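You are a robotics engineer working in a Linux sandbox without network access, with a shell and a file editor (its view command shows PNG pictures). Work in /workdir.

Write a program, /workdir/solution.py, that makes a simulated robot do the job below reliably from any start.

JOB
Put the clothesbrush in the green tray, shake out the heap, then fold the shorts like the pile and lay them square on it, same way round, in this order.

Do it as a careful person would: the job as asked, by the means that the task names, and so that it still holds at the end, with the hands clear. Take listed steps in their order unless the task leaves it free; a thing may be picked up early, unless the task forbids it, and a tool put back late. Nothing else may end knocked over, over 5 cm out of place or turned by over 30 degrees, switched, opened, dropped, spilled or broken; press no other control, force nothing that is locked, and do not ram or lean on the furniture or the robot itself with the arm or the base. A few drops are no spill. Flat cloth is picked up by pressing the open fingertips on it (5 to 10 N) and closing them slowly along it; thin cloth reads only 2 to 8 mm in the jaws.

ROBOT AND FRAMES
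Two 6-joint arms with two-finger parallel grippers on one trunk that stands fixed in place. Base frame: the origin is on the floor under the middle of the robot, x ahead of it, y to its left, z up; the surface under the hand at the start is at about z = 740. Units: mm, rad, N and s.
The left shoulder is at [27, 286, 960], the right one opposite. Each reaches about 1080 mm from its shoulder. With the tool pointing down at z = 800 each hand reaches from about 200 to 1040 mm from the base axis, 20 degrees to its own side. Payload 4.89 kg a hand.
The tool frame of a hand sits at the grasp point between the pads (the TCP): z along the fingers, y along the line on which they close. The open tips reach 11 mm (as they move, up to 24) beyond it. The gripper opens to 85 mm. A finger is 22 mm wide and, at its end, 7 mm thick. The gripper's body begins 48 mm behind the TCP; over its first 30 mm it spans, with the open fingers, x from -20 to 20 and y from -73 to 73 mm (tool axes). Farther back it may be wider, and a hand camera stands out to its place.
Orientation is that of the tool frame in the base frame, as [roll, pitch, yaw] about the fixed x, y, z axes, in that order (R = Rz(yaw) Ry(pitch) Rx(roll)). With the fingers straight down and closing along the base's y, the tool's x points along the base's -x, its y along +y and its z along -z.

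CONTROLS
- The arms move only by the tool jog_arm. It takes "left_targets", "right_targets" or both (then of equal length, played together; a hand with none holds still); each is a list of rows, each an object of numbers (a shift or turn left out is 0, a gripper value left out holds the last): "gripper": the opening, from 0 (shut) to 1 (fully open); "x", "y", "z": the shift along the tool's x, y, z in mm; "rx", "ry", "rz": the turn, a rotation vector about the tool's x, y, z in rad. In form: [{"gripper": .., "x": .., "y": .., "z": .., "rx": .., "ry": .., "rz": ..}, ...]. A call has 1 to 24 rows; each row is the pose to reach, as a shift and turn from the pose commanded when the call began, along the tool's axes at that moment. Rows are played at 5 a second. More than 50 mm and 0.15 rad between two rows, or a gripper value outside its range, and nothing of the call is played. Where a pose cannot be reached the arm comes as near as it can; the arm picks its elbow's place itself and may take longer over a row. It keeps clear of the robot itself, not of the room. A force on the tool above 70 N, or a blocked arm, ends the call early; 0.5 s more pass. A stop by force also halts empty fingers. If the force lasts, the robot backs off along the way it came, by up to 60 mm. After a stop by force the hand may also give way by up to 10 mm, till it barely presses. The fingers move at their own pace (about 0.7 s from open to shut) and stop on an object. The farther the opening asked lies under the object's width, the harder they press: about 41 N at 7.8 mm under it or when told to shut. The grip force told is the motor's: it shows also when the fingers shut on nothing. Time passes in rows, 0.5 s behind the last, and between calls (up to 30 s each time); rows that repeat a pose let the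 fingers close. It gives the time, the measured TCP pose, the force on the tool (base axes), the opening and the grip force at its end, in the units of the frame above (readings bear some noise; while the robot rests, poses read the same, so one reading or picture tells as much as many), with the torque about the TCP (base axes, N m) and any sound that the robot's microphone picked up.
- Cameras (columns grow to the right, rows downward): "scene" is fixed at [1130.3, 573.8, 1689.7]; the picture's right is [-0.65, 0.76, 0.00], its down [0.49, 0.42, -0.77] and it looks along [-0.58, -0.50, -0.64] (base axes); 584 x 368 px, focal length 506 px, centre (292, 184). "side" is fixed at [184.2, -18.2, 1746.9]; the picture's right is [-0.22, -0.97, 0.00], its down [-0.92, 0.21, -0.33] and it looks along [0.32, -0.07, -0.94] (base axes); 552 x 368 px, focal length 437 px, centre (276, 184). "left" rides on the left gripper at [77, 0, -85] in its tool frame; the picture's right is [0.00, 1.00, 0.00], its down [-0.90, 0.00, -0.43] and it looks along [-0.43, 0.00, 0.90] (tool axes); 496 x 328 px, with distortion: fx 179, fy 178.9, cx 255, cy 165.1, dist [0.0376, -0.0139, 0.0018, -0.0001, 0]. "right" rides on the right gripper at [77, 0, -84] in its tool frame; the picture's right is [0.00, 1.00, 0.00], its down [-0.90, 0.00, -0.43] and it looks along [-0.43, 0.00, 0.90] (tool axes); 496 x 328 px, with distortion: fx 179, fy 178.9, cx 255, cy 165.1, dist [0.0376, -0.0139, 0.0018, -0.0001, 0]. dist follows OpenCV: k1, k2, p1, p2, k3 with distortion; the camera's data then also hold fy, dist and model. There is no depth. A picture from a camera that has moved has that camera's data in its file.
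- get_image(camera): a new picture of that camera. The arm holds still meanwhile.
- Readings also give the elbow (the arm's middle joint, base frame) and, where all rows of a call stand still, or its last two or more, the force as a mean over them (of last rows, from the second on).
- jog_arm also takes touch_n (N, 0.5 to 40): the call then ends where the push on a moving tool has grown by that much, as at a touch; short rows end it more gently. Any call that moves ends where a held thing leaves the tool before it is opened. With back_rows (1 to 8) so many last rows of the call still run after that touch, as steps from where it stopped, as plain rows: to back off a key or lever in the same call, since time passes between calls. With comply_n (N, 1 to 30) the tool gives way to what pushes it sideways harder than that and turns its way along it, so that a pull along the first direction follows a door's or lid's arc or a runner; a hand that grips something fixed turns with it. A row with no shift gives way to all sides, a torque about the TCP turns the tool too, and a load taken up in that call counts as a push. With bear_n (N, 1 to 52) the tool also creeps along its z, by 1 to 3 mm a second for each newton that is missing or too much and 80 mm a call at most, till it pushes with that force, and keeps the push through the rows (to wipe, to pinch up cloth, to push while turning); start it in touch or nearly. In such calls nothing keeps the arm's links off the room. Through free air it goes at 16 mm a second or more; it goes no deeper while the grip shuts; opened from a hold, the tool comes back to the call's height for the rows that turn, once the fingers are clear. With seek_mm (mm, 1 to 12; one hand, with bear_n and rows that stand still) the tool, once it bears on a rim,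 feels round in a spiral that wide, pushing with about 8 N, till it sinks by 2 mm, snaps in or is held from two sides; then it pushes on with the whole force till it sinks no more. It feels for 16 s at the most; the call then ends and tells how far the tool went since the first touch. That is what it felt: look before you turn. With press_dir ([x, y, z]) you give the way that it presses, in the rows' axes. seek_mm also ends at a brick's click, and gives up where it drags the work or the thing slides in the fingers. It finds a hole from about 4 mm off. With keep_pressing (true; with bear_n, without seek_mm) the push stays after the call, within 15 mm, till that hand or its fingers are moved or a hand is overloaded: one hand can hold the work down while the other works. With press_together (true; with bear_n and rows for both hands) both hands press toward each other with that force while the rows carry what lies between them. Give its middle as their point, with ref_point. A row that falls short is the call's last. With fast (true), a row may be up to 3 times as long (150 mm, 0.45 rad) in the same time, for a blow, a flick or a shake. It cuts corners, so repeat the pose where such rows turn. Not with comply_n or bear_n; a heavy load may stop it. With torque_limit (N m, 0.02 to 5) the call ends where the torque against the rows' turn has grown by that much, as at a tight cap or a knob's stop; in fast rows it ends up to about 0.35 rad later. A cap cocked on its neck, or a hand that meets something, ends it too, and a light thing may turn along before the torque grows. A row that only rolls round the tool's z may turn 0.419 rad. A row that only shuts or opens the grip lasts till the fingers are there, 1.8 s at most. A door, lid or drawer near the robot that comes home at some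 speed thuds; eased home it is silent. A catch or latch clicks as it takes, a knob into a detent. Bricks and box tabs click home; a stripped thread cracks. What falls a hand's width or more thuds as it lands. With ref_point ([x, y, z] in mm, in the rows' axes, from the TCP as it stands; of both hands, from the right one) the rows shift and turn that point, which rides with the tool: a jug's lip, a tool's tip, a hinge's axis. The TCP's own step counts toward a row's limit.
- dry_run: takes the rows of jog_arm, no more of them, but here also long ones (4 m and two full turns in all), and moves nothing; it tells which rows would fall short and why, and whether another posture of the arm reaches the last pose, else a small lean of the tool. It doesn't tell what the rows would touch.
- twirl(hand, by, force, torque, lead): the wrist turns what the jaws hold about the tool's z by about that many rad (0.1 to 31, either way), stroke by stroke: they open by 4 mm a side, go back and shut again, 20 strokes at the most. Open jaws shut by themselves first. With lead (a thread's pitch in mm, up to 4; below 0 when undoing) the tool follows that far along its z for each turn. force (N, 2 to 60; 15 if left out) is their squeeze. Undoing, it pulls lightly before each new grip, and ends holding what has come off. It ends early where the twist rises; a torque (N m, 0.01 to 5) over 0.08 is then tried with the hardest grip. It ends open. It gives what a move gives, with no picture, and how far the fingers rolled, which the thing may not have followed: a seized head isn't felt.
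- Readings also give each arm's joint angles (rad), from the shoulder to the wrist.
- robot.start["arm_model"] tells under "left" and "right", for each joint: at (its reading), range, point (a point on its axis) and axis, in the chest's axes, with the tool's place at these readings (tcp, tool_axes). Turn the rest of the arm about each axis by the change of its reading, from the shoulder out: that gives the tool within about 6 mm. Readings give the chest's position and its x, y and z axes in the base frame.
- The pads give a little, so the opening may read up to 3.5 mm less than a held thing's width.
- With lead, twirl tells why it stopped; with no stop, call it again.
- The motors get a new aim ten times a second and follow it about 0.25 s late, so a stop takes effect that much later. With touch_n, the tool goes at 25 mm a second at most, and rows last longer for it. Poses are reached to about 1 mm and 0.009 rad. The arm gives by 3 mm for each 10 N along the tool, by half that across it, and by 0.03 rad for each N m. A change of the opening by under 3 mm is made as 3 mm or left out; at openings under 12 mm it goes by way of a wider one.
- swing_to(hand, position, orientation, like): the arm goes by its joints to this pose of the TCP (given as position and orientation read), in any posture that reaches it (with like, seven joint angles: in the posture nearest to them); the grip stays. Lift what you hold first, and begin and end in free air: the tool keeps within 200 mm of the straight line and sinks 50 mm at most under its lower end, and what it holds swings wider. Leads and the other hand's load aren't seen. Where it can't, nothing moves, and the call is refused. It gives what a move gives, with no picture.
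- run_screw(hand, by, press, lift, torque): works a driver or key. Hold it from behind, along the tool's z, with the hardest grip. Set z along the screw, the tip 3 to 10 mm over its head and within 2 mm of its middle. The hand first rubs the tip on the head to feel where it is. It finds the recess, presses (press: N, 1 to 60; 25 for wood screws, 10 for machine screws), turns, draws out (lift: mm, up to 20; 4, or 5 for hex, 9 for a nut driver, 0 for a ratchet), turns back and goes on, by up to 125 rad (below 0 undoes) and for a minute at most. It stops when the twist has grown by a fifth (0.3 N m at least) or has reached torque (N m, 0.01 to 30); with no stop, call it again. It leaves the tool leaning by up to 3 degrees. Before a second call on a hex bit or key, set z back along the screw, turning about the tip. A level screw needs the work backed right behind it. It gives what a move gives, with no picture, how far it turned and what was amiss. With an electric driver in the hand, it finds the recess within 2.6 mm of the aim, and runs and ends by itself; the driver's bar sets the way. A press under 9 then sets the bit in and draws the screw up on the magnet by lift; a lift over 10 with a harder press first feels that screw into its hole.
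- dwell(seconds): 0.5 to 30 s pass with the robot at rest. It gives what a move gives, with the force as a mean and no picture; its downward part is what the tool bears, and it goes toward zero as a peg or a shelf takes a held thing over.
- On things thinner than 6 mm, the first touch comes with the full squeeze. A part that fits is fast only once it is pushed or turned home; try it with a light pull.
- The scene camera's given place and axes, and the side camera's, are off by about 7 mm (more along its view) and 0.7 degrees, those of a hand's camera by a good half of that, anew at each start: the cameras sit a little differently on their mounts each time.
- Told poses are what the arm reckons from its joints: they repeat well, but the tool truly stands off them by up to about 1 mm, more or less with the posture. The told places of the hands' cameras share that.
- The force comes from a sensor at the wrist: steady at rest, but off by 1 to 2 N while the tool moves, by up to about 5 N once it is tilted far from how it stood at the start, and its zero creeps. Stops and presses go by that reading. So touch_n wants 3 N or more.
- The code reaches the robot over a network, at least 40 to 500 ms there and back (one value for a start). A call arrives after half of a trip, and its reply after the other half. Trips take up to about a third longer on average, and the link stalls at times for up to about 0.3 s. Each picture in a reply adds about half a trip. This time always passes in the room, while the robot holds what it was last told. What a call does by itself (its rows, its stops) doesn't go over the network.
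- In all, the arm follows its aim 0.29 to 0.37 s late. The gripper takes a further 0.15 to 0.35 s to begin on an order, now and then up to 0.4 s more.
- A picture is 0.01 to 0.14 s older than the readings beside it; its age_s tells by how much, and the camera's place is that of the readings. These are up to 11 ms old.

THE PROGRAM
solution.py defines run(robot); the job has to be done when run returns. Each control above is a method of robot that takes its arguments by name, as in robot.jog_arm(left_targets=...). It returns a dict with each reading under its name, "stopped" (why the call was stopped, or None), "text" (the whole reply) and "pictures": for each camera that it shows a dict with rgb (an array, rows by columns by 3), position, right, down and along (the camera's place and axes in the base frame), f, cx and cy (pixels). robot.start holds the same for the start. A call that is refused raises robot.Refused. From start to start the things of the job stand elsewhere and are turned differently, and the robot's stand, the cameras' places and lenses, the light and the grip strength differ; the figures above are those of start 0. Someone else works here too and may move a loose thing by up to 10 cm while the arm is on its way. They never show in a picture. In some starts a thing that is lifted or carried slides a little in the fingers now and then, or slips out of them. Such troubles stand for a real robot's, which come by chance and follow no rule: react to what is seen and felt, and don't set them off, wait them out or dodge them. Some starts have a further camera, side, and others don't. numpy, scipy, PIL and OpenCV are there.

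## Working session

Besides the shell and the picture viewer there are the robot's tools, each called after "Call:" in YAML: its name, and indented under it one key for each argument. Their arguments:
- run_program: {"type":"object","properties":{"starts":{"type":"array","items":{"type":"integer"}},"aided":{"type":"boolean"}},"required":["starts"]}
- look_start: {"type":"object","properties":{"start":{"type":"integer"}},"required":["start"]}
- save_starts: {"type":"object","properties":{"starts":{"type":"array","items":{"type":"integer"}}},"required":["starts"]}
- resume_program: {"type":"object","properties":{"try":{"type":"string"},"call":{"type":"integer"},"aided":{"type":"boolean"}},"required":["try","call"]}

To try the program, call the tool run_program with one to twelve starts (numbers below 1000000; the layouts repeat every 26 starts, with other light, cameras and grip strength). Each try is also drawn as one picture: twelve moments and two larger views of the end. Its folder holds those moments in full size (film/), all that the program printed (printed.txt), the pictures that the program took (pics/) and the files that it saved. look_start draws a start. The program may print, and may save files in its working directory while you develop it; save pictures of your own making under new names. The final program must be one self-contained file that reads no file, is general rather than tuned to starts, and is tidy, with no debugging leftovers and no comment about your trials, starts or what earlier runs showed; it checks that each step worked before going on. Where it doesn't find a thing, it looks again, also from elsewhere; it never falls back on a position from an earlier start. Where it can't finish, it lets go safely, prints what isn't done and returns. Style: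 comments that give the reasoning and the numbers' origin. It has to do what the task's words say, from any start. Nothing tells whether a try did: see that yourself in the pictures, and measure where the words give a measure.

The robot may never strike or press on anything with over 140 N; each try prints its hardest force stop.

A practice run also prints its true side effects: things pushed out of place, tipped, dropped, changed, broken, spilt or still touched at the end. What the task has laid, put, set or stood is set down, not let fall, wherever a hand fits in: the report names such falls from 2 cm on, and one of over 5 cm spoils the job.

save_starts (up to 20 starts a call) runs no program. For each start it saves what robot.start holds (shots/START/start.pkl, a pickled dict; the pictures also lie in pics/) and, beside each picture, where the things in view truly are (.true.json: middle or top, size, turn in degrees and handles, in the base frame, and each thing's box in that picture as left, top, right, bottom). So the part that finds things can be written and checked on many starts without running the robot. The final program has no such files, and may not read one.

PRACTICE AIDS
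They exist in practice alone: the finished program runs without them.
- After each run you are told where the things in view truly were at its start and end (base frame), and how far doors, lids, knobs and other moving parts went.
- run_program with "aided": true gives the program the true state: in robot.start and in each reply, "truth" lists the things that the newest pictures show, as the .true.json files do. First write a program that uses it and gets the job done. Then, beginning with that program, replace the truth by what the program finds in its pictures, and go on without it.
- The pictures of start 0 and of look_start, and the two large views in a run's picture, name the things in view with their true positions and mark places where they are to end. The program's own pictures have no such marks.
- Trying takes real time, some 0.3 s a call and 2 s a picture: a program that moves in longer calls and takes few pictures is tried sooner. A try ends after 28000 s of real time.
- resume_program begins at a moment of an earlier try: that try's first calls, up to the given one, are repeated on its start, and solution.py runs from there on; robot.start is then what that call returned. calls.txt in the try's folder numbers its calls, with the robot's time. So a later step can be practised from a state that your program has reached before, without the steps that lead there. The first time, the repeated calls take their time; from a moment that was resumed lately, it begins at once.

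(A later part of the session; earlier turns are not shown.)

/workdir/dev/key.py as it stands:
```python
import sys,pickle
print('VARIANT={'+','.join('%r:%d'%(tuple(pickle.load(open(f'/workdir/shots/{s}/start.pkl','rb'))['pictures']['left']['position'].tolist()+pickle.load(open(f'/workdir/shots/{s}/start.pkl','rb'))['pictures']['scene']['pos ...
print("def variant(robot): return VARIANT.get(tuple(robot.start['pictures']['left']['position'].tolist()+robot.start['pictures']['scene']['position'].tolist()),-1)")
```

```bash
cd /workdir; ls; ls dev; ls runs | tail -15; cat dev/build.sh; wc -l dev/p*.py dev/d_*.py
```

```text
__pycache__
dev
pics
runs
shots
solution.py
start0
v
base.py
build.sh
d_dev.py
d_var.py
e1.py
e2.py
e3.py
e4.py
e5.py
e6.py
e7.py
fake.py
fake_eyes.py
hv.py
key.py
kin.py
lg.sh
p0_head.py
p1_arms.py
p2_sight.py
p3_job.py
pv.py
sheet.py
sheet2.py
show.py
stats.py
t_survey.py
tools.py
vis.py
010_start17
010_start2
010_start21
011_start0
011_start11
011_start14
011_start17
011_start2
011_start20
011_start22
011_start24
011_start5
011_start7
011_start8
011_start9
#!/bin/bash
# usage: build.sh starts...   (dev build)
cd /workdir/dev
(cat p0_head.py p1_arms.py p2_sight.py p3_job.py d_dev.py d_var.py; python3 key.py "$@") > ../solution.py
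python3 -m py_compile ../solution.py
   66 dev/p0_head.py
  184 dev/p1_arms.py
  184 dev/p2_sight.py
  290 dev/p3_job.py
   22 dev/pv.py
   35 dev/d_dev.py
    2 dev/d_var.py
  783 total
```

```bash
cd /workdir; cat dev/p0_head.py dev/p1_arms.py
```

```text
"""Brush into the tray; shake out the shorts, fold them and lay them on the pile.

Lengths are in mm, angles in degrees unless a name says rad, forces in N.
"""
import cv2
import numpy as np
from scipy.optimize import minimize
from scipy.spatial.transform import Rotation

HANDS = ("left", "right")
SIDE = {"left": 1, "right": -1}
UP = np.array([0.0, 0.0, 1.0])
TABLE_Z = 740.0  # from the task


class Trouble(Exception):
    """A step did not work; the caller may clear up and try again."""


class Slipped(Trouble):
    """What a hand carried has left its fingers."""


# ---------------------------------------------------------------- geometry

def unit(v):
    return np.asarray(v, float) / max(np.linalg.norm(v), 1e-9)


def level(p, z=0.0):
    return np.array([p[0], p[1], z], float)


def bearing(v):
    return np.degrees(np.arctan2(v[1], v[0]))


def toward(angle):
    return np.array([np.cos(np.radians(angle)), np.sin(np.radians(angle)), 0.0])


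def turn(axis, angle):
    return Rotation.from_rotvec(unit(axis) * np.radians(angle)).as_matrix()


def wrap(angle, period=360.0):
    return (angle + period / 2) % period - period / 2


def other(hand):
    return HANDS[hand == "left"]


class Place:
    """A level frame: u runs away from the robot, v to its left."""

    def __init__(self, origin, angle):
        self.origin, self.angle = level(origin), float(angle)
        self.u, self.v = toward(angle), toward(angle + 90)

    def at(self, u, v, z=0.0):
        return self.origin + np.multiply.outer(u, self.u) + np.multiply.outer(v, self.v) + z * UP

    def local(self, points):
        return (np.asarray(points)[..., :2] - self.origin[:2]) @ np.array([self.u[:2], self.v[:2]]).T


# -------------------------------------------------------------------- arms

# Link sizes as robot.start["arm_model"] gives them.
BASE = {h: np.array([60.0, 420.0 * SIDE[h], 960.0]) for h in HANDS}
UPPER_ARM, FOREARM, WRIST_ASIDE, WRIST_AHEAD, HAND_LENGTH = 425.0, 392.0, 127.0, 100.0, 242.0
STRETCH = 803.0  # shoulder to wrist with the elbow still 20 degrees from straight
TUCK = 170.0  # with the wrist any nearer to the base's axis, the elbow folds onto its stop
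CAMERA = np.array([77.0, 0.0, -85.0])  # in the tool frame, from the task
JAW_WIDTH = 85.0
HAND_DOWN = np.diag([-1.0, 1.0, -1.0])

# Longest shift (mm) and turn (rad) of a row; rows play five a second.
SLOW, STEADY, BRISK, FLICK = (25, 0.10), (45, 0.14), (80, 0.33), (140, 0.42)


def radial(hand, p):
    return np.linalg.norm(level(p) - level(BASE[hand]))


def arm_plane(hand, p):
    """Bearing of the arm's plane when its wrist stands over p."""
    d = level(p) - level(BASE[hand])
    return bearing(d) + SIDE[hand] * np.degrees(np.arcsin(WRIST_ASIDE / max(np.linalg.norm(d), 150)))


def pose_from(hand, p, rot):
    """A pose is position, lean (a level vector, in degrees) and roll from the arm's plane.

    Roll is nearly the last joint's angle, so straight lines between such poses never wind
    the wrist through its stop.
    """
    z = rot[:, 2]
    lean = unit(level(z))[:2] * np.degrees(np.arccos(np.clip(-z[2], -1, 1)))
    rest = rotation_of(hand, np.r_[p, lean, 0.0]).T @ rot
    return np.r_[p, lean, -bearing(rest[:, 0])]


def rotation_of(hand, pose):
    lean = turn([pose[4], -pose[3], 0], np.hypot(pose[3], pose[4]))
    return lean @ turn(UP, arm_plane(hand, pose) + pose[5]) @ HAND_DOWN


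def tool_down(camera_side, tilt=0.0):
    """Fingers down, the camera toward that bearing; tilt leans the hand over to that side."""
    return turn(toward(camera_side + 90), tilt) @ turn(UP, camera_side - 180) @ HAND_DOWN


def posture(hand, p, rot):
    """The arm's joints (elbow up) for a tool pose, its stretch and its last joint's angle."""
    wrist = p - HAND_LENGTH * rot[:, 2]
    ahead = toward(arm_plane(hand, wrist))
    inward = SIDE[hand] * np.cross(ahead, UP)
    link = unit(SIDE[hand] * np.cross(inward, rot[:, 2]))
    knuckle = wrist - WRIST_AHEAD * link
    end = knuckle - WRIST_ASIDE * inward
    out, up = (end - BASE[hand]) @ ahead, end[2] - BASE[hand][2]
    stretch = np.hypot(out, up)
    cosine = (UPPER_ARM**2 + stretch**2 - FOREARM**2) / (2 * UPPER_ARM * stretch)
    rise = np.arctan2(up, out) + np.arccos(np.clip(cosine, -1, 1))
    elbow = BASE[hand] + UPPER_ARM * (np.cos(rise) * ahead + np.sin(rise) * UP)
    return dict(elbow=elbow, end=end, knuckle=knuckle, wrist=wrist, inward=inward, link=link,
                stretch=stretch, out=out, twist=np.degrees(np.arccos(np.clip(-link @ rot[:, 0], -1, 1))))


def body(hand, p, rot, gap):
    """The arm as rows of balls (x, y, z, radius): links first, the last 21 are the hand."""
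    j = posture(hand, p, rot)
    x, y, z = rot.T
    aside = 138 * j["inward"]
    parts = [(BASE[hand] + aside, j["elbow"] + aside, 62, 9), (j["elbow"] + aside, j["elbow"], 60, 3),
             (j["elbow"], j["end"], 48, 10), (j["end"] - 30 * j["inward"], j["knuckle"], 46, 5),
             (j["knuckle"] - 30 * j["link"], j["wrist"], 46, 5),
             (j["wrist"] - 30 * z, p - 100 * z, 44, 6), (p - 95 * z + 40 * x, p + rot @ CAMERA, 28, 3)]
    parts += [(p - 70 * z + s * (30 + gap / 3) * y, p + 8 * z + s * (4 + gap / 2) * y, 13, 6) for s in (-1, 1)]
    return np.vstack([np.c_[np.linspace(a, b, n), np.full(n, r)] for a, b, r, n in parts])


def room_between(a, b):
    return (np.linalg.norm(a[:, None, :3] - b[None, :, :3], axis=2) - a[:, None, 3] - b[None, :, 3]).min()


def within_reach(hand, pose):
    """The pose itself, or leaned outward or inward just enough for the arm to get there."""
    ahead = unit(level(pose) - level(BASE[hand]))[:2] * (1 if radial(hand, pose) > 550 else -1)
    for more in range(0, 100, 2):
        leaned = pose + np.r_[0, 0, 0, more * ahead, 0]
        j = posture(hand, pose[:3], rotation_of(hand, leaned))
        if j["stretch"] <= STRETCH and j["out"] >= TUCK:
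            return leaned
    raise Trouble(f"the {hand} hand cannot reach {pose[:3].round()}")


class Arms:
    def __init__(self, robot):
        self.robot, self.now = robot, robot.start

    def position(self, hand):
        return np.array(self.now[hand + "_position"], float)

    def rotation(self, hand):
        return Rotation.from_euler("xyz", self.now[hand + "_orientation"]).as_matrix()

    def pose(self, hand):
        return pose_from(hand, self.position(hand), self.rotation(hand))

    def shifted(self, hand, by):
        return pose_from(hand, self.position(hand) + by, self.rotation(hand))

    def gap(self, hand):
        return self.now[hand + "_finger_gap"]

    def body(self, hand):
        return body(hand, self.position(hand), self.rotation(hand), self.gap(hand))

    def call(self, **arguments):
        """One jog_arm call. True if it ended at the touch that was asked for."""
        try:
            self.now = self.robot.jog_arm(**arguments)
        except self.robot.Refused as refusal:
            raise Trouble(f"a move was refused: {refusal}")
        stopped = self.now["stopped"]
        if stopped and "left the tool" in stopped:
            raise Slipped(stopped)
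        if stopped and not ("touch_n" in arguments and "as much as was asked" in stopped):
            raise Trouble(stopped)
        return bool(stopped)

    def path(self, ways, paces):
        """Rows for both hands through their waypoints, checked for reach and for room."""
        ways = {h: [self.pose(h)] + [within_reach(h, q) for q in np.atleast_2d(w)] for h, w in ways.items()}
        rows = {h: [] for h in ways}
        for k in range(1, max(map(len, ways.values()))):
            pace = paces[min(k, len(paces)) - 1]
            legs = {h: (w[min(k, len(w)) - 1], w[min(k, len(w) - 1)]) for h, w in ways.items()}
            count = 1
            for h, (a, b) in legs.items():
                turns = Rotation.from_matrix([rotation_of(h, within_reach(h, q)) for q in np.linspace(a, b, 7)])
                count = max(count, np.linalg.norm(b[:3] - a[:3]) / pace[0],
                            6 * (turns[:-1].inv() * turns[1:]).magnitude().max() / pace[1])
            for h, (a, b) in legs.items():
                poses = [within_reach(h, q) for q in np.linspace(a, b, int(np.ceil(count)) + 1)[1:]]
                rows[h] += [(q[:3], rotation_of(h, q)) for q in poses]
        least = min(15, room_between(*map(self.body, HANDS)) - 2)
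        for k in range(len(next(iter(rows.values())))):
            bodies = [body(h, *rows[h][k], self.gap(h)) if h in rows else self.body(h) for h in HANDS]
            if room_between(*bodies) < least:
                raise Trouble(f"the arms would meet near {bodies[0][-1, :3].round()} {bodies[1][-1, :3].round()}")
        return rows

    def move(self, *paces, grip=None, touch=None, **ways):
        """Each named hand goes through its pose or poses. True if it ended at a touch.

        There is a pace for each leg; the last one holds for the rest.
        """
        rows = self.path(ways, paces)
        options = {"touch_n": touch} if touch else {"fast": True} if max(paces)[0] > 50 else {}
        if paces[-1][0] > 50:  # the arm trails its rows: let it arrive before anything is read
            rows = {h: r + r[-1:] for h, r in rows.items()}
        total = len(next(iter(rows.values())))
        for part in np.array_split(np.arange(total), -(-total // 24)):
            targets = {h + "_targets": [self.row(h, *rows[h][k]) for k in part] for h in rows}
            for h, width in (grip or {}).items():
                targets[h + "_targets"][0]["gripper"] = width / JAW_WIDTH
            grip = None
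            if self.call(**targets, **options):
                return True
            for h in rows:
                if np.linalg.norm(self.position(h) - rows[h][part[-1]][0]) > 25:
                    raise Trouble(f"the {h} hand fell short of {rows[h][part[-1]][0].round()}")
        return False

    def row(self, hand, p, rot):
        axes = self.rotation(hand).T
        values = np.r_[axes @ (p - self.position(hand)), Rotation.from_matrix(axes @ rot).as_rotvec()]
        return dict(zip(("x", "y", "z", "rx", "ry", "rz"), map(float, values)))

    def grip(self, hands, width):
        self.call(**{h + "_targets": [{"gripper": width / JAW_WIDTH}] for h in hands})

    def parked(self, hand):
        """Beside the table's near edge, out of the other hand's way and of its view."""
        return np.r_[380, 470 * SIDE[hand], 1180, 0, 0, 0]
```

```bash
cd /workdir; cat dev/p2_sight.py
```

```text
# ------------------------------------------------------------------- sight

# Outlines (u, v) about each thing's middle, measured in pictures from above.
PILE = np.array([(-137, -155), (135, -153), (136, 120), (115, 133), (-52, 150), (-55, 62),
                 (-90, 40), (-137, 37)], float)
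TRAY = np.array([(-85, -50), (85, -50), (85, 50), (-85, 50)], float)
BRUSH = np.array([(-60, -20), (60, -20), (60, 20), (-60, 20)], float)
PILE_Z, TRAY_RIM_Z, BRUSH_TOP_Z = TABLE_Z + 41, TABLE_Z + 22, TABLE_Z + 34
# What the open gripper hides of the left half of its own picture, in focal lengths from the centre.
FINGERS = np.array([(-0.31, 0.14), (-0.56, 0.14), (-0.72, 0.40), (-1.15, 0.55), (-1.6, 1.0), (0.05, 1.0),
                    (0.05, 0.68), (-0.48, 0.68), (-0.31, 0.38)])


class View:
    """A picture from a hand camera, as colour maps that can be read at points in the room.

    Colours are logarithms of red/green and blue/green, less those of the table's wood, which
    takes out brightness, shadows and the camera's cast. On that scale the cloth is at
    (-0.40, 0.53), the floor at (-0.10, 0.25), the tray at (-0.79, -0.14) and the brush between
    (0.22, -0.10) and, where it gleams, (0.05, 0.15).
    """

    def __init__(self, picture, arm=None, wood=None):
        self.picture = picture
        self.eye = np.array(picture["position"], float)
        light = np.log(cv2.GaussianBlur(picture["rgb"].astype(np.float32), (0, 0), 0.7) + 4)
        colour = light[..., ::2] - light[..., 1:2]
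        self.clear = self.unhidden(arm)
        self.wood = self.wood_colour(colour) if wood is None else wood
        red, blue = np.moveaxis(colour - self.wood, 2, 0)
        wooden = np.clip(1.4 - np.hypot(red, blue) / 0.14, 0, 1)
        # The floor under the table takes on the wood's colour, but is less than half as bright.
        lit = light[..., 1] - np.percentile(light[..., 1][wooden * self.clear >= (wooden * self.clear).max()], 60)
        self.maps = {"cloth": np.clip(np.minimum((blue - red) / 0.93, blue / 0.4), 0, 1),
                     "tray": np.clip(-(red + 0.75 * blue) / 0.8, 0, 1),
                     "brush": np.clip((red + 0.75 * blue) / 0.13, 0, 1),
                     "wood": wooden * np.clip(1.1 + lit / 0.8, 0, 1)}

    def pixels(self, points):
        c = self.picture
        d = np.asarray(points, float) - self.eye
        depth = np.maximum(d @ c["along"], 1e-3)
        a, b = d @ c["right"] / depth, d @ c["down"] / depth
        k1, k2, p1, p2, k3 = c.get("dist", (0,) * 5)
        r = np.minimum(a * a + b * b, 3.2)  # the lens model holds only to the picture's corners
        gain = 1 + r * (k1 + r * (k2 + r * k3))
        a, b = a * gain + 2 * p1 * a * b + p2 * (r + 2 * a * a), b * gain + p1 * (r + 2 * b * b) + 2 * p2 * a * b
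        return np.clip(np.stack([a * c["f"] + c["cx"], b * c.get("fy", c["f"]) + c["cy"]], -1), -9e3, 9e3)

    def unhidden(self, arm):
        c = self.picture
        clear = np.zeros(c["rgb"].shape[:2], np.float32)
        clear[2:-2, 2:-2] = 1
        for s in (1, -1):
            cv2.fillPoly(clear, [np.int32(FINGERS * [s, 1] * c["f"] + [c["cx"], c["cy"]])], 0)
        for ball in () if arm is None else arm:
            if (ball[:3] - self.eye) @ c["along"] > 1.5 * ball[3]:
                shell = ball[:3] + 1.5 * ball[3] * np.r_[np.eye(3), -np.eye(3)]
                cv2.fillConvexPoly(clear, cv2.convexHull(np.int32(self.pixels(shell))), 0)
        return clear

    def wood_colour(self, colour):
        """Wood is the warmest colour that fills much of the ground in front of the robot."""
        points = Place([0, 0], 0).at(*np.mgrid[450:1050:10, -450:350:10], TABLE_Z)
        found = self.read(colour, points)[self.read(self.clear, points) > 0.99]
        warmth = found[:, 0] - found[:, 1]
        return np.median(found[abs(warmth - np.percentile(warmth, 70)) < 0.12], axis=0)

    def read(self, image, points):
        at = self.pixels(points).astype(np.float32)
        found = cv2.remap(image, at.reshape(-1, at.shape[-2], 2), None, cv2.INTER_LINEAR)
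        return found.reshape(at.shape[:-1] + image.shape[2:])


def shows(views, kind, points):
    """How much the points look like that kind (0 to 1), and whether any view sees them.

    Views count by how squarely they look down, since slanting ones smear what stands high.
    """
    total = weight = 0
    for view in views:
        d = view.eye - points
        w = (view.read(view.clear, points) > 0.99) * (d[..., 2] / np.linalg.norm(d, axis=-1)) ** 8
        total, weight = total + w * view.read(view.maps[kind], points), weight + w
    return (total / np.maximum(weight, 1e-12)).astype(np.float32), weight > 0


def rim_of(outline, spacing=6.0):
    """Evenly spaced points on an anticlockwise outline, and their outward normals."""
    points, normals = [], []
    for a, b in zip(outline, np.roll(outline, -1, axis=0)):
        count = max(int(np.linalg.norm(b - a) / spacing), 1)
        points += [a + (b - a) * (k + 0.5) / count for k in range(count)]
        normals += [unit([b[1] - a[1], a[0] - b[0]])] * count
    return np.array(points), np.array(normals)


def inside(outline, points, margin=0.0):
    """Which of the points (u, v) lie in the outline, grown by the margin."""
    low = outline.min(0) - abs(margin) - 4
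    image = np.zeros(np.int32(np.ptp(outline, axis=0) + 2 * abs(margin) + 9)[::-1], np.uint8)
    corners = [np.int32(np.round(outline - low))]
    cv2.fillPoly(image, corners, 1)
    if margin:
        cv2.polylines(image, corners, True, int(margin > 0), int(2 * abs(margin)))
    cell = np.clip(np.int32(np.round(points - low)), 0, np.array(image.shape[::-1]) - 1)
    return image[cell[..., 1], cell[..., 0]] > 0


def contrast(views, kind, outline, z, place, band):
    """Mean step of the colour across an outline laid at the place, where both sides are seen."""
    points, normals = rim_of(outline)
    across = points + np.multiply.outer([-1, -0.4, 0.4, 1], band * normals)
    value, seen = shows(views, kind, place.at(across[..., 0], across[..., 1], z))
    return float(((value[:2].mean(0) - value[2:].mean(0)) * seen.all(0)).mean())


def find(views, kind, outline, z, near, radius, angles, allowed=None):
    """Where a flat shape of that colour lies at height z: its place and its contrast (0 to 1)."""
    size = np.linalg.norm(outline, axis=1).max()
    step = max(size / 35, 3.0)
    cells = np.arange(-radius - size, radius + size, step)
    points = Place(near, 0).at(*np.meshgrid(cells, cells, indexing="ij"), z)
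    value, seen = shows(views, kind, points)
    if allowed is not None:
        value *= allowed(points)
    reach = np.arange(-int(size / step) - 5, int(size / step) + 6) * step
    patch = Place([0, 0], 0).at(*np.meshgrid(reach, reach, indexing="ij"))
    best = (-np.inf,)
    for angle in angles:
        local = Place([0, 0], angle).local(patch)
        core = inside(outline, local)
        ring = inside(outline, local, 4 * step) & ~core
        kernel = np.float32(core / core.sum() - ring / ring.sum())
        score = cv2.filter2D(value, -1, kernel, borderType=cv2.BORDER_CONSTANT)
        score[np.linalg.norm(points[..., :2] - near[:2], axis=-1) > radius] = -1
        cell = np.unravel_index(score.argmax(), score.shape)
        if score[cell] > best[0]:
            best = score[cell], np.r_[points[cell][:2], angle]
    # A band two pixels wide on each side spans the blur of an edge.
    band = 2 * min(np.linalg.norm(v.eye - level(best[1], z)) / v.picture["f"] for v in views) + 1
    fit = minimize(lambda q: -contrast(views, kind, outline, z, Place(q, q[2]), band), best[1],
                   method="Nelder-Mead",
                   options=dict(initial_simplex=best[1] + np.r_[np.zeros((1, 3)), np.diag([4, 4, 250 / size])],
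                                xatol=0.3, fatol=1e-3))
    return Place(fit.x, fit.x[2]), float(best[0])


def find_table(views, pile):
    """The table as a place on its near edge in front of the pile, and v of its left edge."""
    def step_in_wood(points, outward):
        across = points + np.multiply.outer([-14, -6, 6, 14], outward)[:, None]
        wood, seen = shows(views, "wood", across)
        bare = seen.all(0) & (shows(views, "cloth", across)[0].max(0) < 0.7)
        return ((wood[:2].mean(0) - wood[2:].mean(0)) * bare).mean()

    along = np.arange(-450.0, 450, 10)
    edges = [Place(pile.at(-back, 0), pile.angle + skew) for back in range(150, 330, 4) for skew in range(-12, 13)]
    table = max(edges, key=lambda e: step_in_wood(e.at(0 * along, along, TABLE_Z), -e.u))
    along = np.arange(0.0, 780, 10)
    left = max(range(250, 900, 4), key=lambda v: step_in_wood(table.at(along, 0 * along + v, TABLE_Z), table.v))
    return table, float(left)


def cloth_patch(views, near, radius, z, allowed):
    """Points, 3 mm apart, of the largest piece of cloth in the allowed part of a square."""
    cells = np.arange(-radius, radius, 3.0)
    points = Place(near, 0).at(*np.meshgrid(cells, cells, indexing="ij"), z)
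    mask = np.uint8((shows(views, "cloth", points)[0] > 0.58) & allowed(points))
    mask = cv2.morphologyEx(mask, cv2.MORPH_CLOSE, np.ones((3, 3), np.uint8))
    mask = cv2.morphologyEx(mask, cv2.MORPH_OPEN, np.ones((3, 3), np.uint8))
    count, labels, stats, _ = cv2.connectedComponentsWithStats(mask)
    if count < 2 or stats[1:, cv2.CC_STAT_AREA].max() < 300:  # less than a palm's worth
        raise Trouble("the shorts are not in view")
    return points[labels == 1 + stats[1:, cv2.CC_STAT_AREA].argmax()]


def outermost(patch, direction):
    """The patch's farthest point that way, and the direction from it into the cloth."""
    far = patch @ direction
    tip = patch[far > far.max() - 3].mean(0)
    return tip, unit(patch[np.linalg.norm(patch - tip, axis=1) < 60].mean(0) - tip)
```

```bash
cd /workdir; cat dev/p3_job.py dev/d_dev.py dev/d_var.py
```

```text
# --------------------------------------------------------------------- job

WAIST, LENGTH = 390.0, 480.0


def together(steps):
    """A list of {hand: pose} as {hand: list of poses}."""
    return {h: [step[h] for step in steps] for h in steps[0]}


class Job:
    def __init__(self, robot):
        self.robot, self.arms = robot, Arms(robot)
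        self.wood = {}

    # ---- looking

    def look(self, hand):
        picture = self.robot.get_image(camera=hand)["pictures"][hand]
        view = View(picture, self.arms.body(other(hand)), self.wood.get(hand))
        self.wood[hand] = view.wood
        return view

    def lookout(self, hand, target, height):
        """A pose whose camera has the target in the clear part of its picture, from steeply above."""
        side = arm_plane(hand, target) + 180
        for tilt in range(0, 65, 3):
            rot = tool_down(side, tilt)
            p = target + height * (0.14 * rot[:, 0] - rot[:, 2]) - rot @ CAMERA
            if posture(hand, p, rot)["stretch"] <= STRETCH:
                break
        return pose_from(hand, p, rot)

    def look_at(self, hand, target, height, clear=True):
        ways = {hand: self.lookout(hand, target, height)}
        if clear:
            ways[other(hand)] = self.arms.parked(other(hand))
        self.arms.move(BRISK, grip={h: JAW_WIDTH for h in ways}, **ways)
        return self.look(hand)

    def on_table(self, points, margin=0.0):
        u, v = np.moveaxis(self.table.local(points), -1, 0)
        return (u > margin) & (u < 780 - margin) & (v < self.left_edge - margin) & (v > self.left_edge - 1150)

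    def off_pile(self, points):
        return self.on_table(points, -150) & ~inside(PILE, self.pile.local(points), 22)

    def survey(self):
        self.arms.move(BRISK, grip={h: JAW_WIDTH for h in HANDS},
                       left=pose_from("left", np.array([560, 240, 1300.0]), tool_down(180, -6)),
                       right=pose_from("right", np.array([670, -240, 1260.0]), tool_down(180, 2)))
        views = [self.look(h) for h in HANDS]
        self.pile, score = find(views, "cloth", PILE, PILE_Z - 3, np.array([600.0, 0, 0]), 450, range(-72, 73, 6))
        self.table, self.left_edge = find_table(views, self.pile)
        log('pile', self.pile.origin, self.pile.angle, score, 'table', self.table.origin, self.table.angle, self.left_edge)
        self.strip = (175 + self.left_edge) / 2
        return views

    # ---- gripping

    def grip_turn(self, hand, point, closing, freedom=0, aside=None):
        """The tool's rotation for jaws that close along a bearing, give or take the freedom.

        The hand leans only about the closing line, so that both fingertips land together.
        """
        best = (np.inf, None)
        for change in range(-freedom, freedom + 1, 10):
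            for side in (closing + change + 90, closing + change - 90):
                for tilt in range(-35, 36, 5):
                    rot = tool_down(side, tilt)
                    j = posture(hand, point + 40 * UP, rot)
                    cost = abs(tilt) + 0.7 * abs(change) + 0.1 * j["twist"]
                    if j["stretch"] > STRETCH or j["out"] < TUCK or j["twist"] > 140 or cost > best[0]:
                        continue
                    if aside is not None:
                        cost += 2 * max(0, 45 - room_between(body(hand, point + 40 * UP, rot, 60), aside))
                    best = min(best, (cost, rot), key=lambda b: b[0])
        if best[1] is None:
            raise Trouble(f"the {hand} hand cannot grip at {point.round()}")
        return best[1]

    def pinch(self, grips, width, slack=0):
        """Press the open fingertips on the cloth and close them along it. grips: {hand: (point, rotation)}."""
        self.arms.move(BRISK, STEADY, grip={h: width for h in grips},
                       **{h: [pose_from(h, p + z * UP, rot) for z in (110 + slack, 33 + slack)] for h, (p, rot) in grips.items()})
        for hand, (_, rot) in grips.items():
            widths = [width] * (4 + slack // 4) + list(np.linspace(width, 0, 5)[1:])
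            self.arms.call(**{hand + "_targets": [{"gripper": float(w / JAW_WIDTH)} for w in widths]},
                           bear_n=7, press_dir=[float(c) for c in -rot[2]])
            say(self, 'pinched ' + hand)

    def let_go(self, hands, width=45, away=None):
        self.arms.grip(hands, width)
        self.arms.move(STEADY, **{h: self.arms.shifted(h, 110 * unit(UP - self.arms.rotation(h)[:, 2])) for h in hands})

    def shake(self, hands, stroke):
        self.arms.move(FLICK, **{h: [self.arms.shifted(h, k * stroke) for k in (1, 1, -0.4, -0.4) * 2 + (0,)] for h in hands})

    # ---- the brush

    def tidy_brush(self, views):
        middle = self.table.at(350, 0)
        rim = lambda p: self.on_table(p, 10)
        brush, s1 = find(views, "brush", BRUSH, BRUSH_TOP_Z - 4, middle, 600, range(-90, 90, 12), rim)
        tray, s2 = find(views, "tray", TRAY, TRAY_RIM_Z, middle, 700, range(-90, 90, 12), rim)
        view = self.look_at("right", level(brush.origin, BRUSH_TOP_Z), 230)
        brush, s3 = find([view], "brush", BRUSH, BRUSH_TOP_Z - 2, brush.origin, 150, range(-90, 90, 12), rim)
        log('brush', brush.origin, brush.angle, s1, s3, 'tray', tray.origin, tray.angle, s2); truth(self, 'clothesbrush')
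        p = level(brush.origin, TABLE_Z + 29)
        rot = self.grip_turn("right", p, brush.angle + 90)
        self.arms.move(BRISK, STEADY, right=[pose_from("right", p + z * UP, rot) for z in (70, 0)])
        self.arms.grip(["right"], 25)
        say(self, 'brush')
        q = level(tray.origin, p[2] + 5)
        tilt = np.degrees(np.arcsin(rot[2, 0]))
        options = [pose_from("right", q, tool_down(tray.angle + a, -tilt)) for a in (0, 180)]
        put = min(options, key=lambda o: abs(o[5]))
        self.arms.move(STEADY, BRISK, STEADY, right=[self.arms.shifted("right", 90 * UP), put + np.r_[85 * UP, 0, 0, 0], put])
        self.let_go(["right"], 58)

    # ---- shaking out

    def take_tip(self, hand, patch, tip, inward, slack=0):
        point = level(tip + 22 * inward, TABLE_Z)
        rot = self.grip_turn(hand, point, bearing(inward) + 90, 40, self.arms.body(other(hand)))
        self.pinch({hand: (point, rot)}, 55, slack)

    def hang_from_left(self, u, v):
        top = np.r_[self.table.at(u, v, TABLE_Z + 770), 0, 0, 0]
        here = self.arms.position("left")
        self.arms.move(STEADY, BRISK, left=[self.arms.shifted("left", 120 * UP + 0.15 * level(top[:3] - here)), top])
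        self.shake(["left"], 30 * self.table.v - 90 * UP)

    def find_hem_corner(self):
        view = self.look_at("left", self.table.at(280, self.strip, TABLE_Z), 520)
        patch = cloth_patch([view], self.table.at(280, self.strip), 450, TABLE_Z + 12, self.off_pile)
        tips = [outermost(patch, toward(a)) for a in range(0, 360, 10)]
        tips = [t for t in tips if self.on_table(t[0] + 22 * t[1], 30)]
        tips.sort(key=lambda t: (np.linalg.norm(patch - t[0], axis=1) < 60).sum())
        tip, inward = tips[0]
        log('heap tip', tip, inward); truth(self)
        self.take_tip("left", patch, tip, inward, 12)
        self.hang_from_left(330, self.strip)
        spy(self, 'hang 1')
        path = [(470, 660), (150, 220), (110, 110)]
        self.arms.move(BRISK, STEADY, left=[np.r_[self.table.at(u, self.strip, TABLE_Z + z), 0, 0, 0] for u, z in path])
        self.arms.grip(["left"], JAW_WIDTH)
        view = self.look_at("left", self.table.at(380, self.strip, TABLE_Z), 380)
        patch = cloth_patch([view], self.table.at(350, self.strip), 350, TABLE_Z + 6, self.off_pile)
        tip, inward = outermost(patch, self.table.u)
        log('trail tip', tip, inward); truth(self)
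        self.take_tip("left", patch, tip, inward)

    def find_second_corner(self):
        v = next((v for v in np.arange(self.strip, 0, -10) if radial("right", self.table.at(460, v)) < 985), 150)
        land = self.table.at(460, v, TABLE_Z)
        corner = level(self.pile.at(136, 140) - land)
        way = bearing(corner) - np.degrees(np.arcsin(min(130 / np.linalg.norm(corner), 1)))
        way = toward(self.table.angle + np.clip((way - self.table.angle) % 360, 90, 160))
        self.hang_from_left(*self.table.local(land + 100 * way))
        spy(self, 'hang 2')
        self.arms.move(STEADY, left=[np.r_[land + d * way + z * UP, 0, 0, 0] for d, z in ((-10, 720), (250, 440), (320, 440))])
        view = self.look_at("right", land + 30 * way, 330, clear=False)
        patch = cloth_patch([view], land, 300, TABLE_Z + 6, self.off_pile)
        tip, inward = outermost(patch, -way)
        log('land', land, way, 'second tip', tip, inward); truth(self)
        self.take_tip("right", patch, tip, inward)

    def pair(self, place, u, z, half, lean=30, pitch=0, v=0):
        """Both hands on a line across the place, leaning apart, jaws closing across the hanging cloth."""
        return {h: pose_from(h, place.at(u, v + SIDE[h] * half, z),
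                             turn(place.v, -pitch) @ tool_down(place.angle + 90 * SIDE[h], lean)) for h in HANDS}

    def lane(self):
        """Where the shorts are spread: a place on the table's near edge."""
        v = np.clip(self.table.local(np.array([self.table.at(460, 0)[0], 100, 0]))[1], 135, self.left_edge - 300)
        start = self.table.at(0, v)
        end = min((self.table.at(460, w) for w in np.arange(v - 100, v + 61, 10)),
                  key=lambda p: max(radial("right", p), radial("left", p - 180 * self.table.v), 950) + 0.1 * np.linalg.norm(p - start - 460 * self.table.u))
        return Place(start, bearing(end - start))

    def lay_by_hems(self):
        lane = self.lane()
        self.arms.move(STEADY, right=self.arms.shifted("right", 200 * UP))
        self.arms.move(BRISK, **self.pair(lane, 280, TABLE_Z + 600, 250))
        self.shake(HANDS, 90 * lane.u + 30 * UP)
        spy(self, 'hem hold')
        path = [(470, 520), (470, 480), (260, 290), (50, 100)]
        self.arms.move(BRISK, STEADY, **together([self.pair(lane, u, TABLE_Z + z, 265) for u, z in path]))
        self.let_go(HANDS, 60)

    def waist_corners(self, lane, view):
        patch = cloth_patch([view], lane.at(300, 0), 450, TABLE_Z + 4, self.off_pile)
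        along = lane.u
        for _ in range(2):
            across = np.cross(UP, along)
            corners = {h: outermost(patch, unit(along + 0.8 * SIDE[h] * across))[0] for h in HANDS}
            along = np.cross(unit(corners["left"] - corners["right"]), UP)
        log('waist', corners['left'], corners['right'], np.linalg.norm(corners["left"] - corners["right"])); truth(self)
        return corners, Place((corners["left"] + corners["right"]) / 2, bearing(along))

    def spread(self, lane, corners, waist):
        grips = {}
        for h in HANDS:
            inward = -unit(waist.u + SIDE[h] * waist.v)
            point = level(corners[h] + (26 if VAR['across'] else 18) * inward, TABLE_Z)
            grips[h] = point, self.grip_turn(h, point, bearing(inward) + 90 * VAR['across'], 20)
        self.pinch(grips, 55)
        half = min(np.linalg.norm(grips["left"][0] - grips["right"][0]) / 2 - 12, 160)
        self.arms.move(STEADY, BRISK, **together([{h: self.arms.shifted(h, 100 * UP - 40 * lane.u) for h in HANDS},
                                                 self.pair(lane, 200, TABLE_Z + 590, half)]))
        self.arms.move(SLOW, touch=6, **self.pair(lane, 200, TABLE_Z + 590, 185))
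        half = np.linalg.norm(self.arms.position("left") - self.arms.position("right")) / 2 - 8
        say(self, 'stretched %.0f' % half)
        self.shake(HANDS, 90 * lane.u + 30 * UP)
        spy(self, 'waist hold')
        edge = Place(lane.origin, self.table.angle)
        self.arms.move(BRISK, BRISK, STEADY, **together(
            [self.pair(edge, -80, TABLE_Z + 570, half, 25, -20), self.pair(edge, -80, TABLE_Z + 130, half, 25, -35),
             self.pair(lane, 20, TABLE_Z + 100, half, 25, -30), self.pair(lane, 350, TABLE_Z + 90, half, 25, 0),
             self.pair(lane, 440, TABLE_Z + 40, half, 25, 0)]))
        self.let_go(HANDS, 50)

    # ---- folding

    def fold_lengthwise(self, corners, waist):
        point = level(corners["right"] - 24 * waist.u + 10 * waist.v, TABLE_Z)
        rot = self.grip_turn("left", point, waist.angle + 90, 20)
        self.pinch({"left": (point, rot)}, 55)
        start = self.arms.pose("left")
        goal = level(corners["left"] - 24 * waist.u - 35 * waist.v, TABLE_Z + 42)
        closing = 2 * waist.angle - bearing(rot[:, 1])
        end = pose_from("left", goal, self.grip_turn("left", goal, closing))
        arc = [start + (end - start) * (1 - np.cos(a)) / 2 + np.r_[VAR['arc'] * np.sin(a) * UP, 0, 0, 0] for a in np.linspace(0, np.pi, 9)[1:]]
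        self.arms.move(STEADY, left=arc)
        self.let_go(["left"], 50)

    def stack(self, waist, corners, view):
        patch = cloth_patch([view], waist.at(-100, 100), 400, TABLE_Z + 8, self.off_pile)
        band = patch[waist.local(patch)[:, 0] > -45]
        ends = {h: outermost(band, unit(waist.u + 0.8 * SIDE[h] * waist.v))[0] for h in HANDS}
        log('band', waist.local(ends['left']), waist.local(ends['right']), 'was', waist.local(corners['left'])); truth(self, place=waist)
        depth, width = VAR['bite']
        self.arms.move(BRISK, left=pose_from("left", ends["left"] + 150 * waist.v - 60 * waist.u + 200 * UP, tool_down(waist.angle + 135, 20)))
        for h in ("right", "left"):
            inward = -unit(waist.u + SIDE[h] * waist.v)
            point = level(ends[h] + depth * inward, TABLE_Z + 4)
            rot = self.grip_turn(h, point, bearing(inward) + 90 * VAR['across2'], 20 + 50 * VAR['across2'], self.arms.body(other(h)))
            self.pinch({h: (point, rot)}, width)
            if h == "right":
                self.arms.move(STEADY, right=pose_from(h, self.arms.position(h) + 8 * UP, tool_down(waist.angle - 110, 35)))
        half = np.linalg.norm(level(self.arms.position("left") - self.arms.position("right"))) / 2 - 5
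        lane = Place(self.pile.at(0, -58), self.pile.angle)
        over = Place((self.arms.position("left") + self.arms.position("right")) / 2, waist.angle)
        self.arms.move(STEADY, BRISK, **together([self.pair(over, -50, TABLE_Z + 150, half), self.pair(over, -200, TABLE_Z + 570, half),
                                                 self.pair(lane, -50, PILE_Z + 530, half)]))
        self.arms.move(SLOW, touch=6, **self.pair(lane, -50, PILE_Z + 530, half + 20))
        half = np.linalg.norm(self.arms.position("left") - self.arms.position("right")) / 2 - 7
        say(self, 'stretched %.0f' % half)
        self.shake(HANDS, 70 * lane.u + 30 * UP)
        spy(self, 'band hold')
        if VAR['edge']:
            path = [(-260, 520, -10), (-260, 90, -30), (-150, 70, -25), (100, 90, 0), (290, 200, 0)]
        else:
            path = [(-70, 500, 0), (-60, 455, 0), (40, 370, 0), (130, 290, 0), (185, 235, 0)]
        self.arms.move(BRISK if VAR['edge'] else STEADY, BRISK if VAR['edge'] else SLOW, STEADY if VAR['edge'] else SLOW, **together([self.pair(lane, u, PILE_Z + z, half, 30, pitch) for u, z, pitch in path]))
        spy(self, 'hem laid', lane)
        path = [(130, 235, 10), (40, 210, 20), (-50, 140, 30), (-100, 42, 40)]
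        self.arms.move(STEADY, **together([self.pair(lane, u, PILE_Z + z, half, 30, pitch) for u, z, pitch in path]))
        spy(self, 'waist laid', lane)
        self.let_go(HANDS, 35)


def run(robot):
    job = Job(robot)
    start_dev(job)
    job.tidy_brush(job.survey())
    job.find_hem_corner()
    job.find_second_corner()
    job.lay_by_hems()
    lane = job.lane()
    for _ in range(VAR['spreads']):
        corners, waist = job.waist_corners(lane, job.look_at("left", lane.at(280, 0, TABLE_Z), 560))
        job.spread(lane, corners, waist)
    corners, waist = job.waist_corners(lane, job.look_at("left", lane.at(280, 0, TABLE_Z), 560))
    job.fold_lengthwise(corners, waist)
    job.stack(waist, corners, job.look_at("left", waist.at(-160, 80, TABLE_Z), 520))
    job.look_at("right", job.pile.at(0, 0, PILE_Z), 420)
    truth(job, place=job.pile); spy(job, 'end', job.pile)

import time
LOG=open('log.txt','w'); T0=time.time(); LAST={}; VAR={}
def log(*a):
    print(*[np.round(x,2 if abs(x).max()<=1 else 0).tolist() if isinstance(x,np.ndarray) else round(float(x),2) if isinstance(x,(float,np.floating)) else x for x in a],file=LOG,flush=True)
def say(job,m):
    n=job.arms.now; log(m,'t=%.0f wall=%.0f'%(n['t'],time.time()-T0),*[(h[0],[round(x) for x in n[h+'_position']],n[h+'_contact_force'],n[h+'_finger_gap']) for h in HANDS])
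def truth(job,name='blue work shorts',place=None):
    T=LAST.get('truth') or []
    for t in T if isinstance(T,list) else T['things']:
        if t['name']==name:
            if 'own_corners' not in t: log('   TRUE',name,t['centre'],t['yaw']); return True
            C=np.array(t['own_corners']+[t['neck']])
            if place: C=np.c_[place.local(C),C[:,2]]
            log('   TRUE',C,'open',t['lies_open'],'top',t['top_z']); return True
def spy(job,m,place=None):
    say(job,m)
    for c in ('scene','side'):
        if c in job.robot.start['pictures'] or c=='scene':
            job.robot.get_image(camera=c)
            if truth(job,place=place): break
class Tap:
    def __init__(s,r): s.r=r; s.start=r.start; s.Refused=r.Refused
    def get_image(s,**k):
        r=s.r.get_image(**k); LAST['truth']=r.get('truth'); return r
    def jog_arm(s,**k):
        r=s.r.jog_arm(**k)
        for l in r['text'].split('\n'):
            if 'out of reach' in l: log('!!',l[:220])
        if r['stopped']: log('stopped:',r['stopped'][:110])
        return r
    def __getattr__(s,n): return getattr(s.r,n)
def start_dev(job):
    job.robot=job.arms.robot=Tap(job.robot); k=variant(job.robot)
    VAR.update(variants(k)); log('variant',k,VAR)
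def variants(k):
    return dict(across=k%2, across2=(k//2)%2, bite=(32,60) if (k//2)%2 else (45,62) if k%2 else (22,55), edge=(k//4)%2, arc=150 if k%3 else 110, spreads=1)
```

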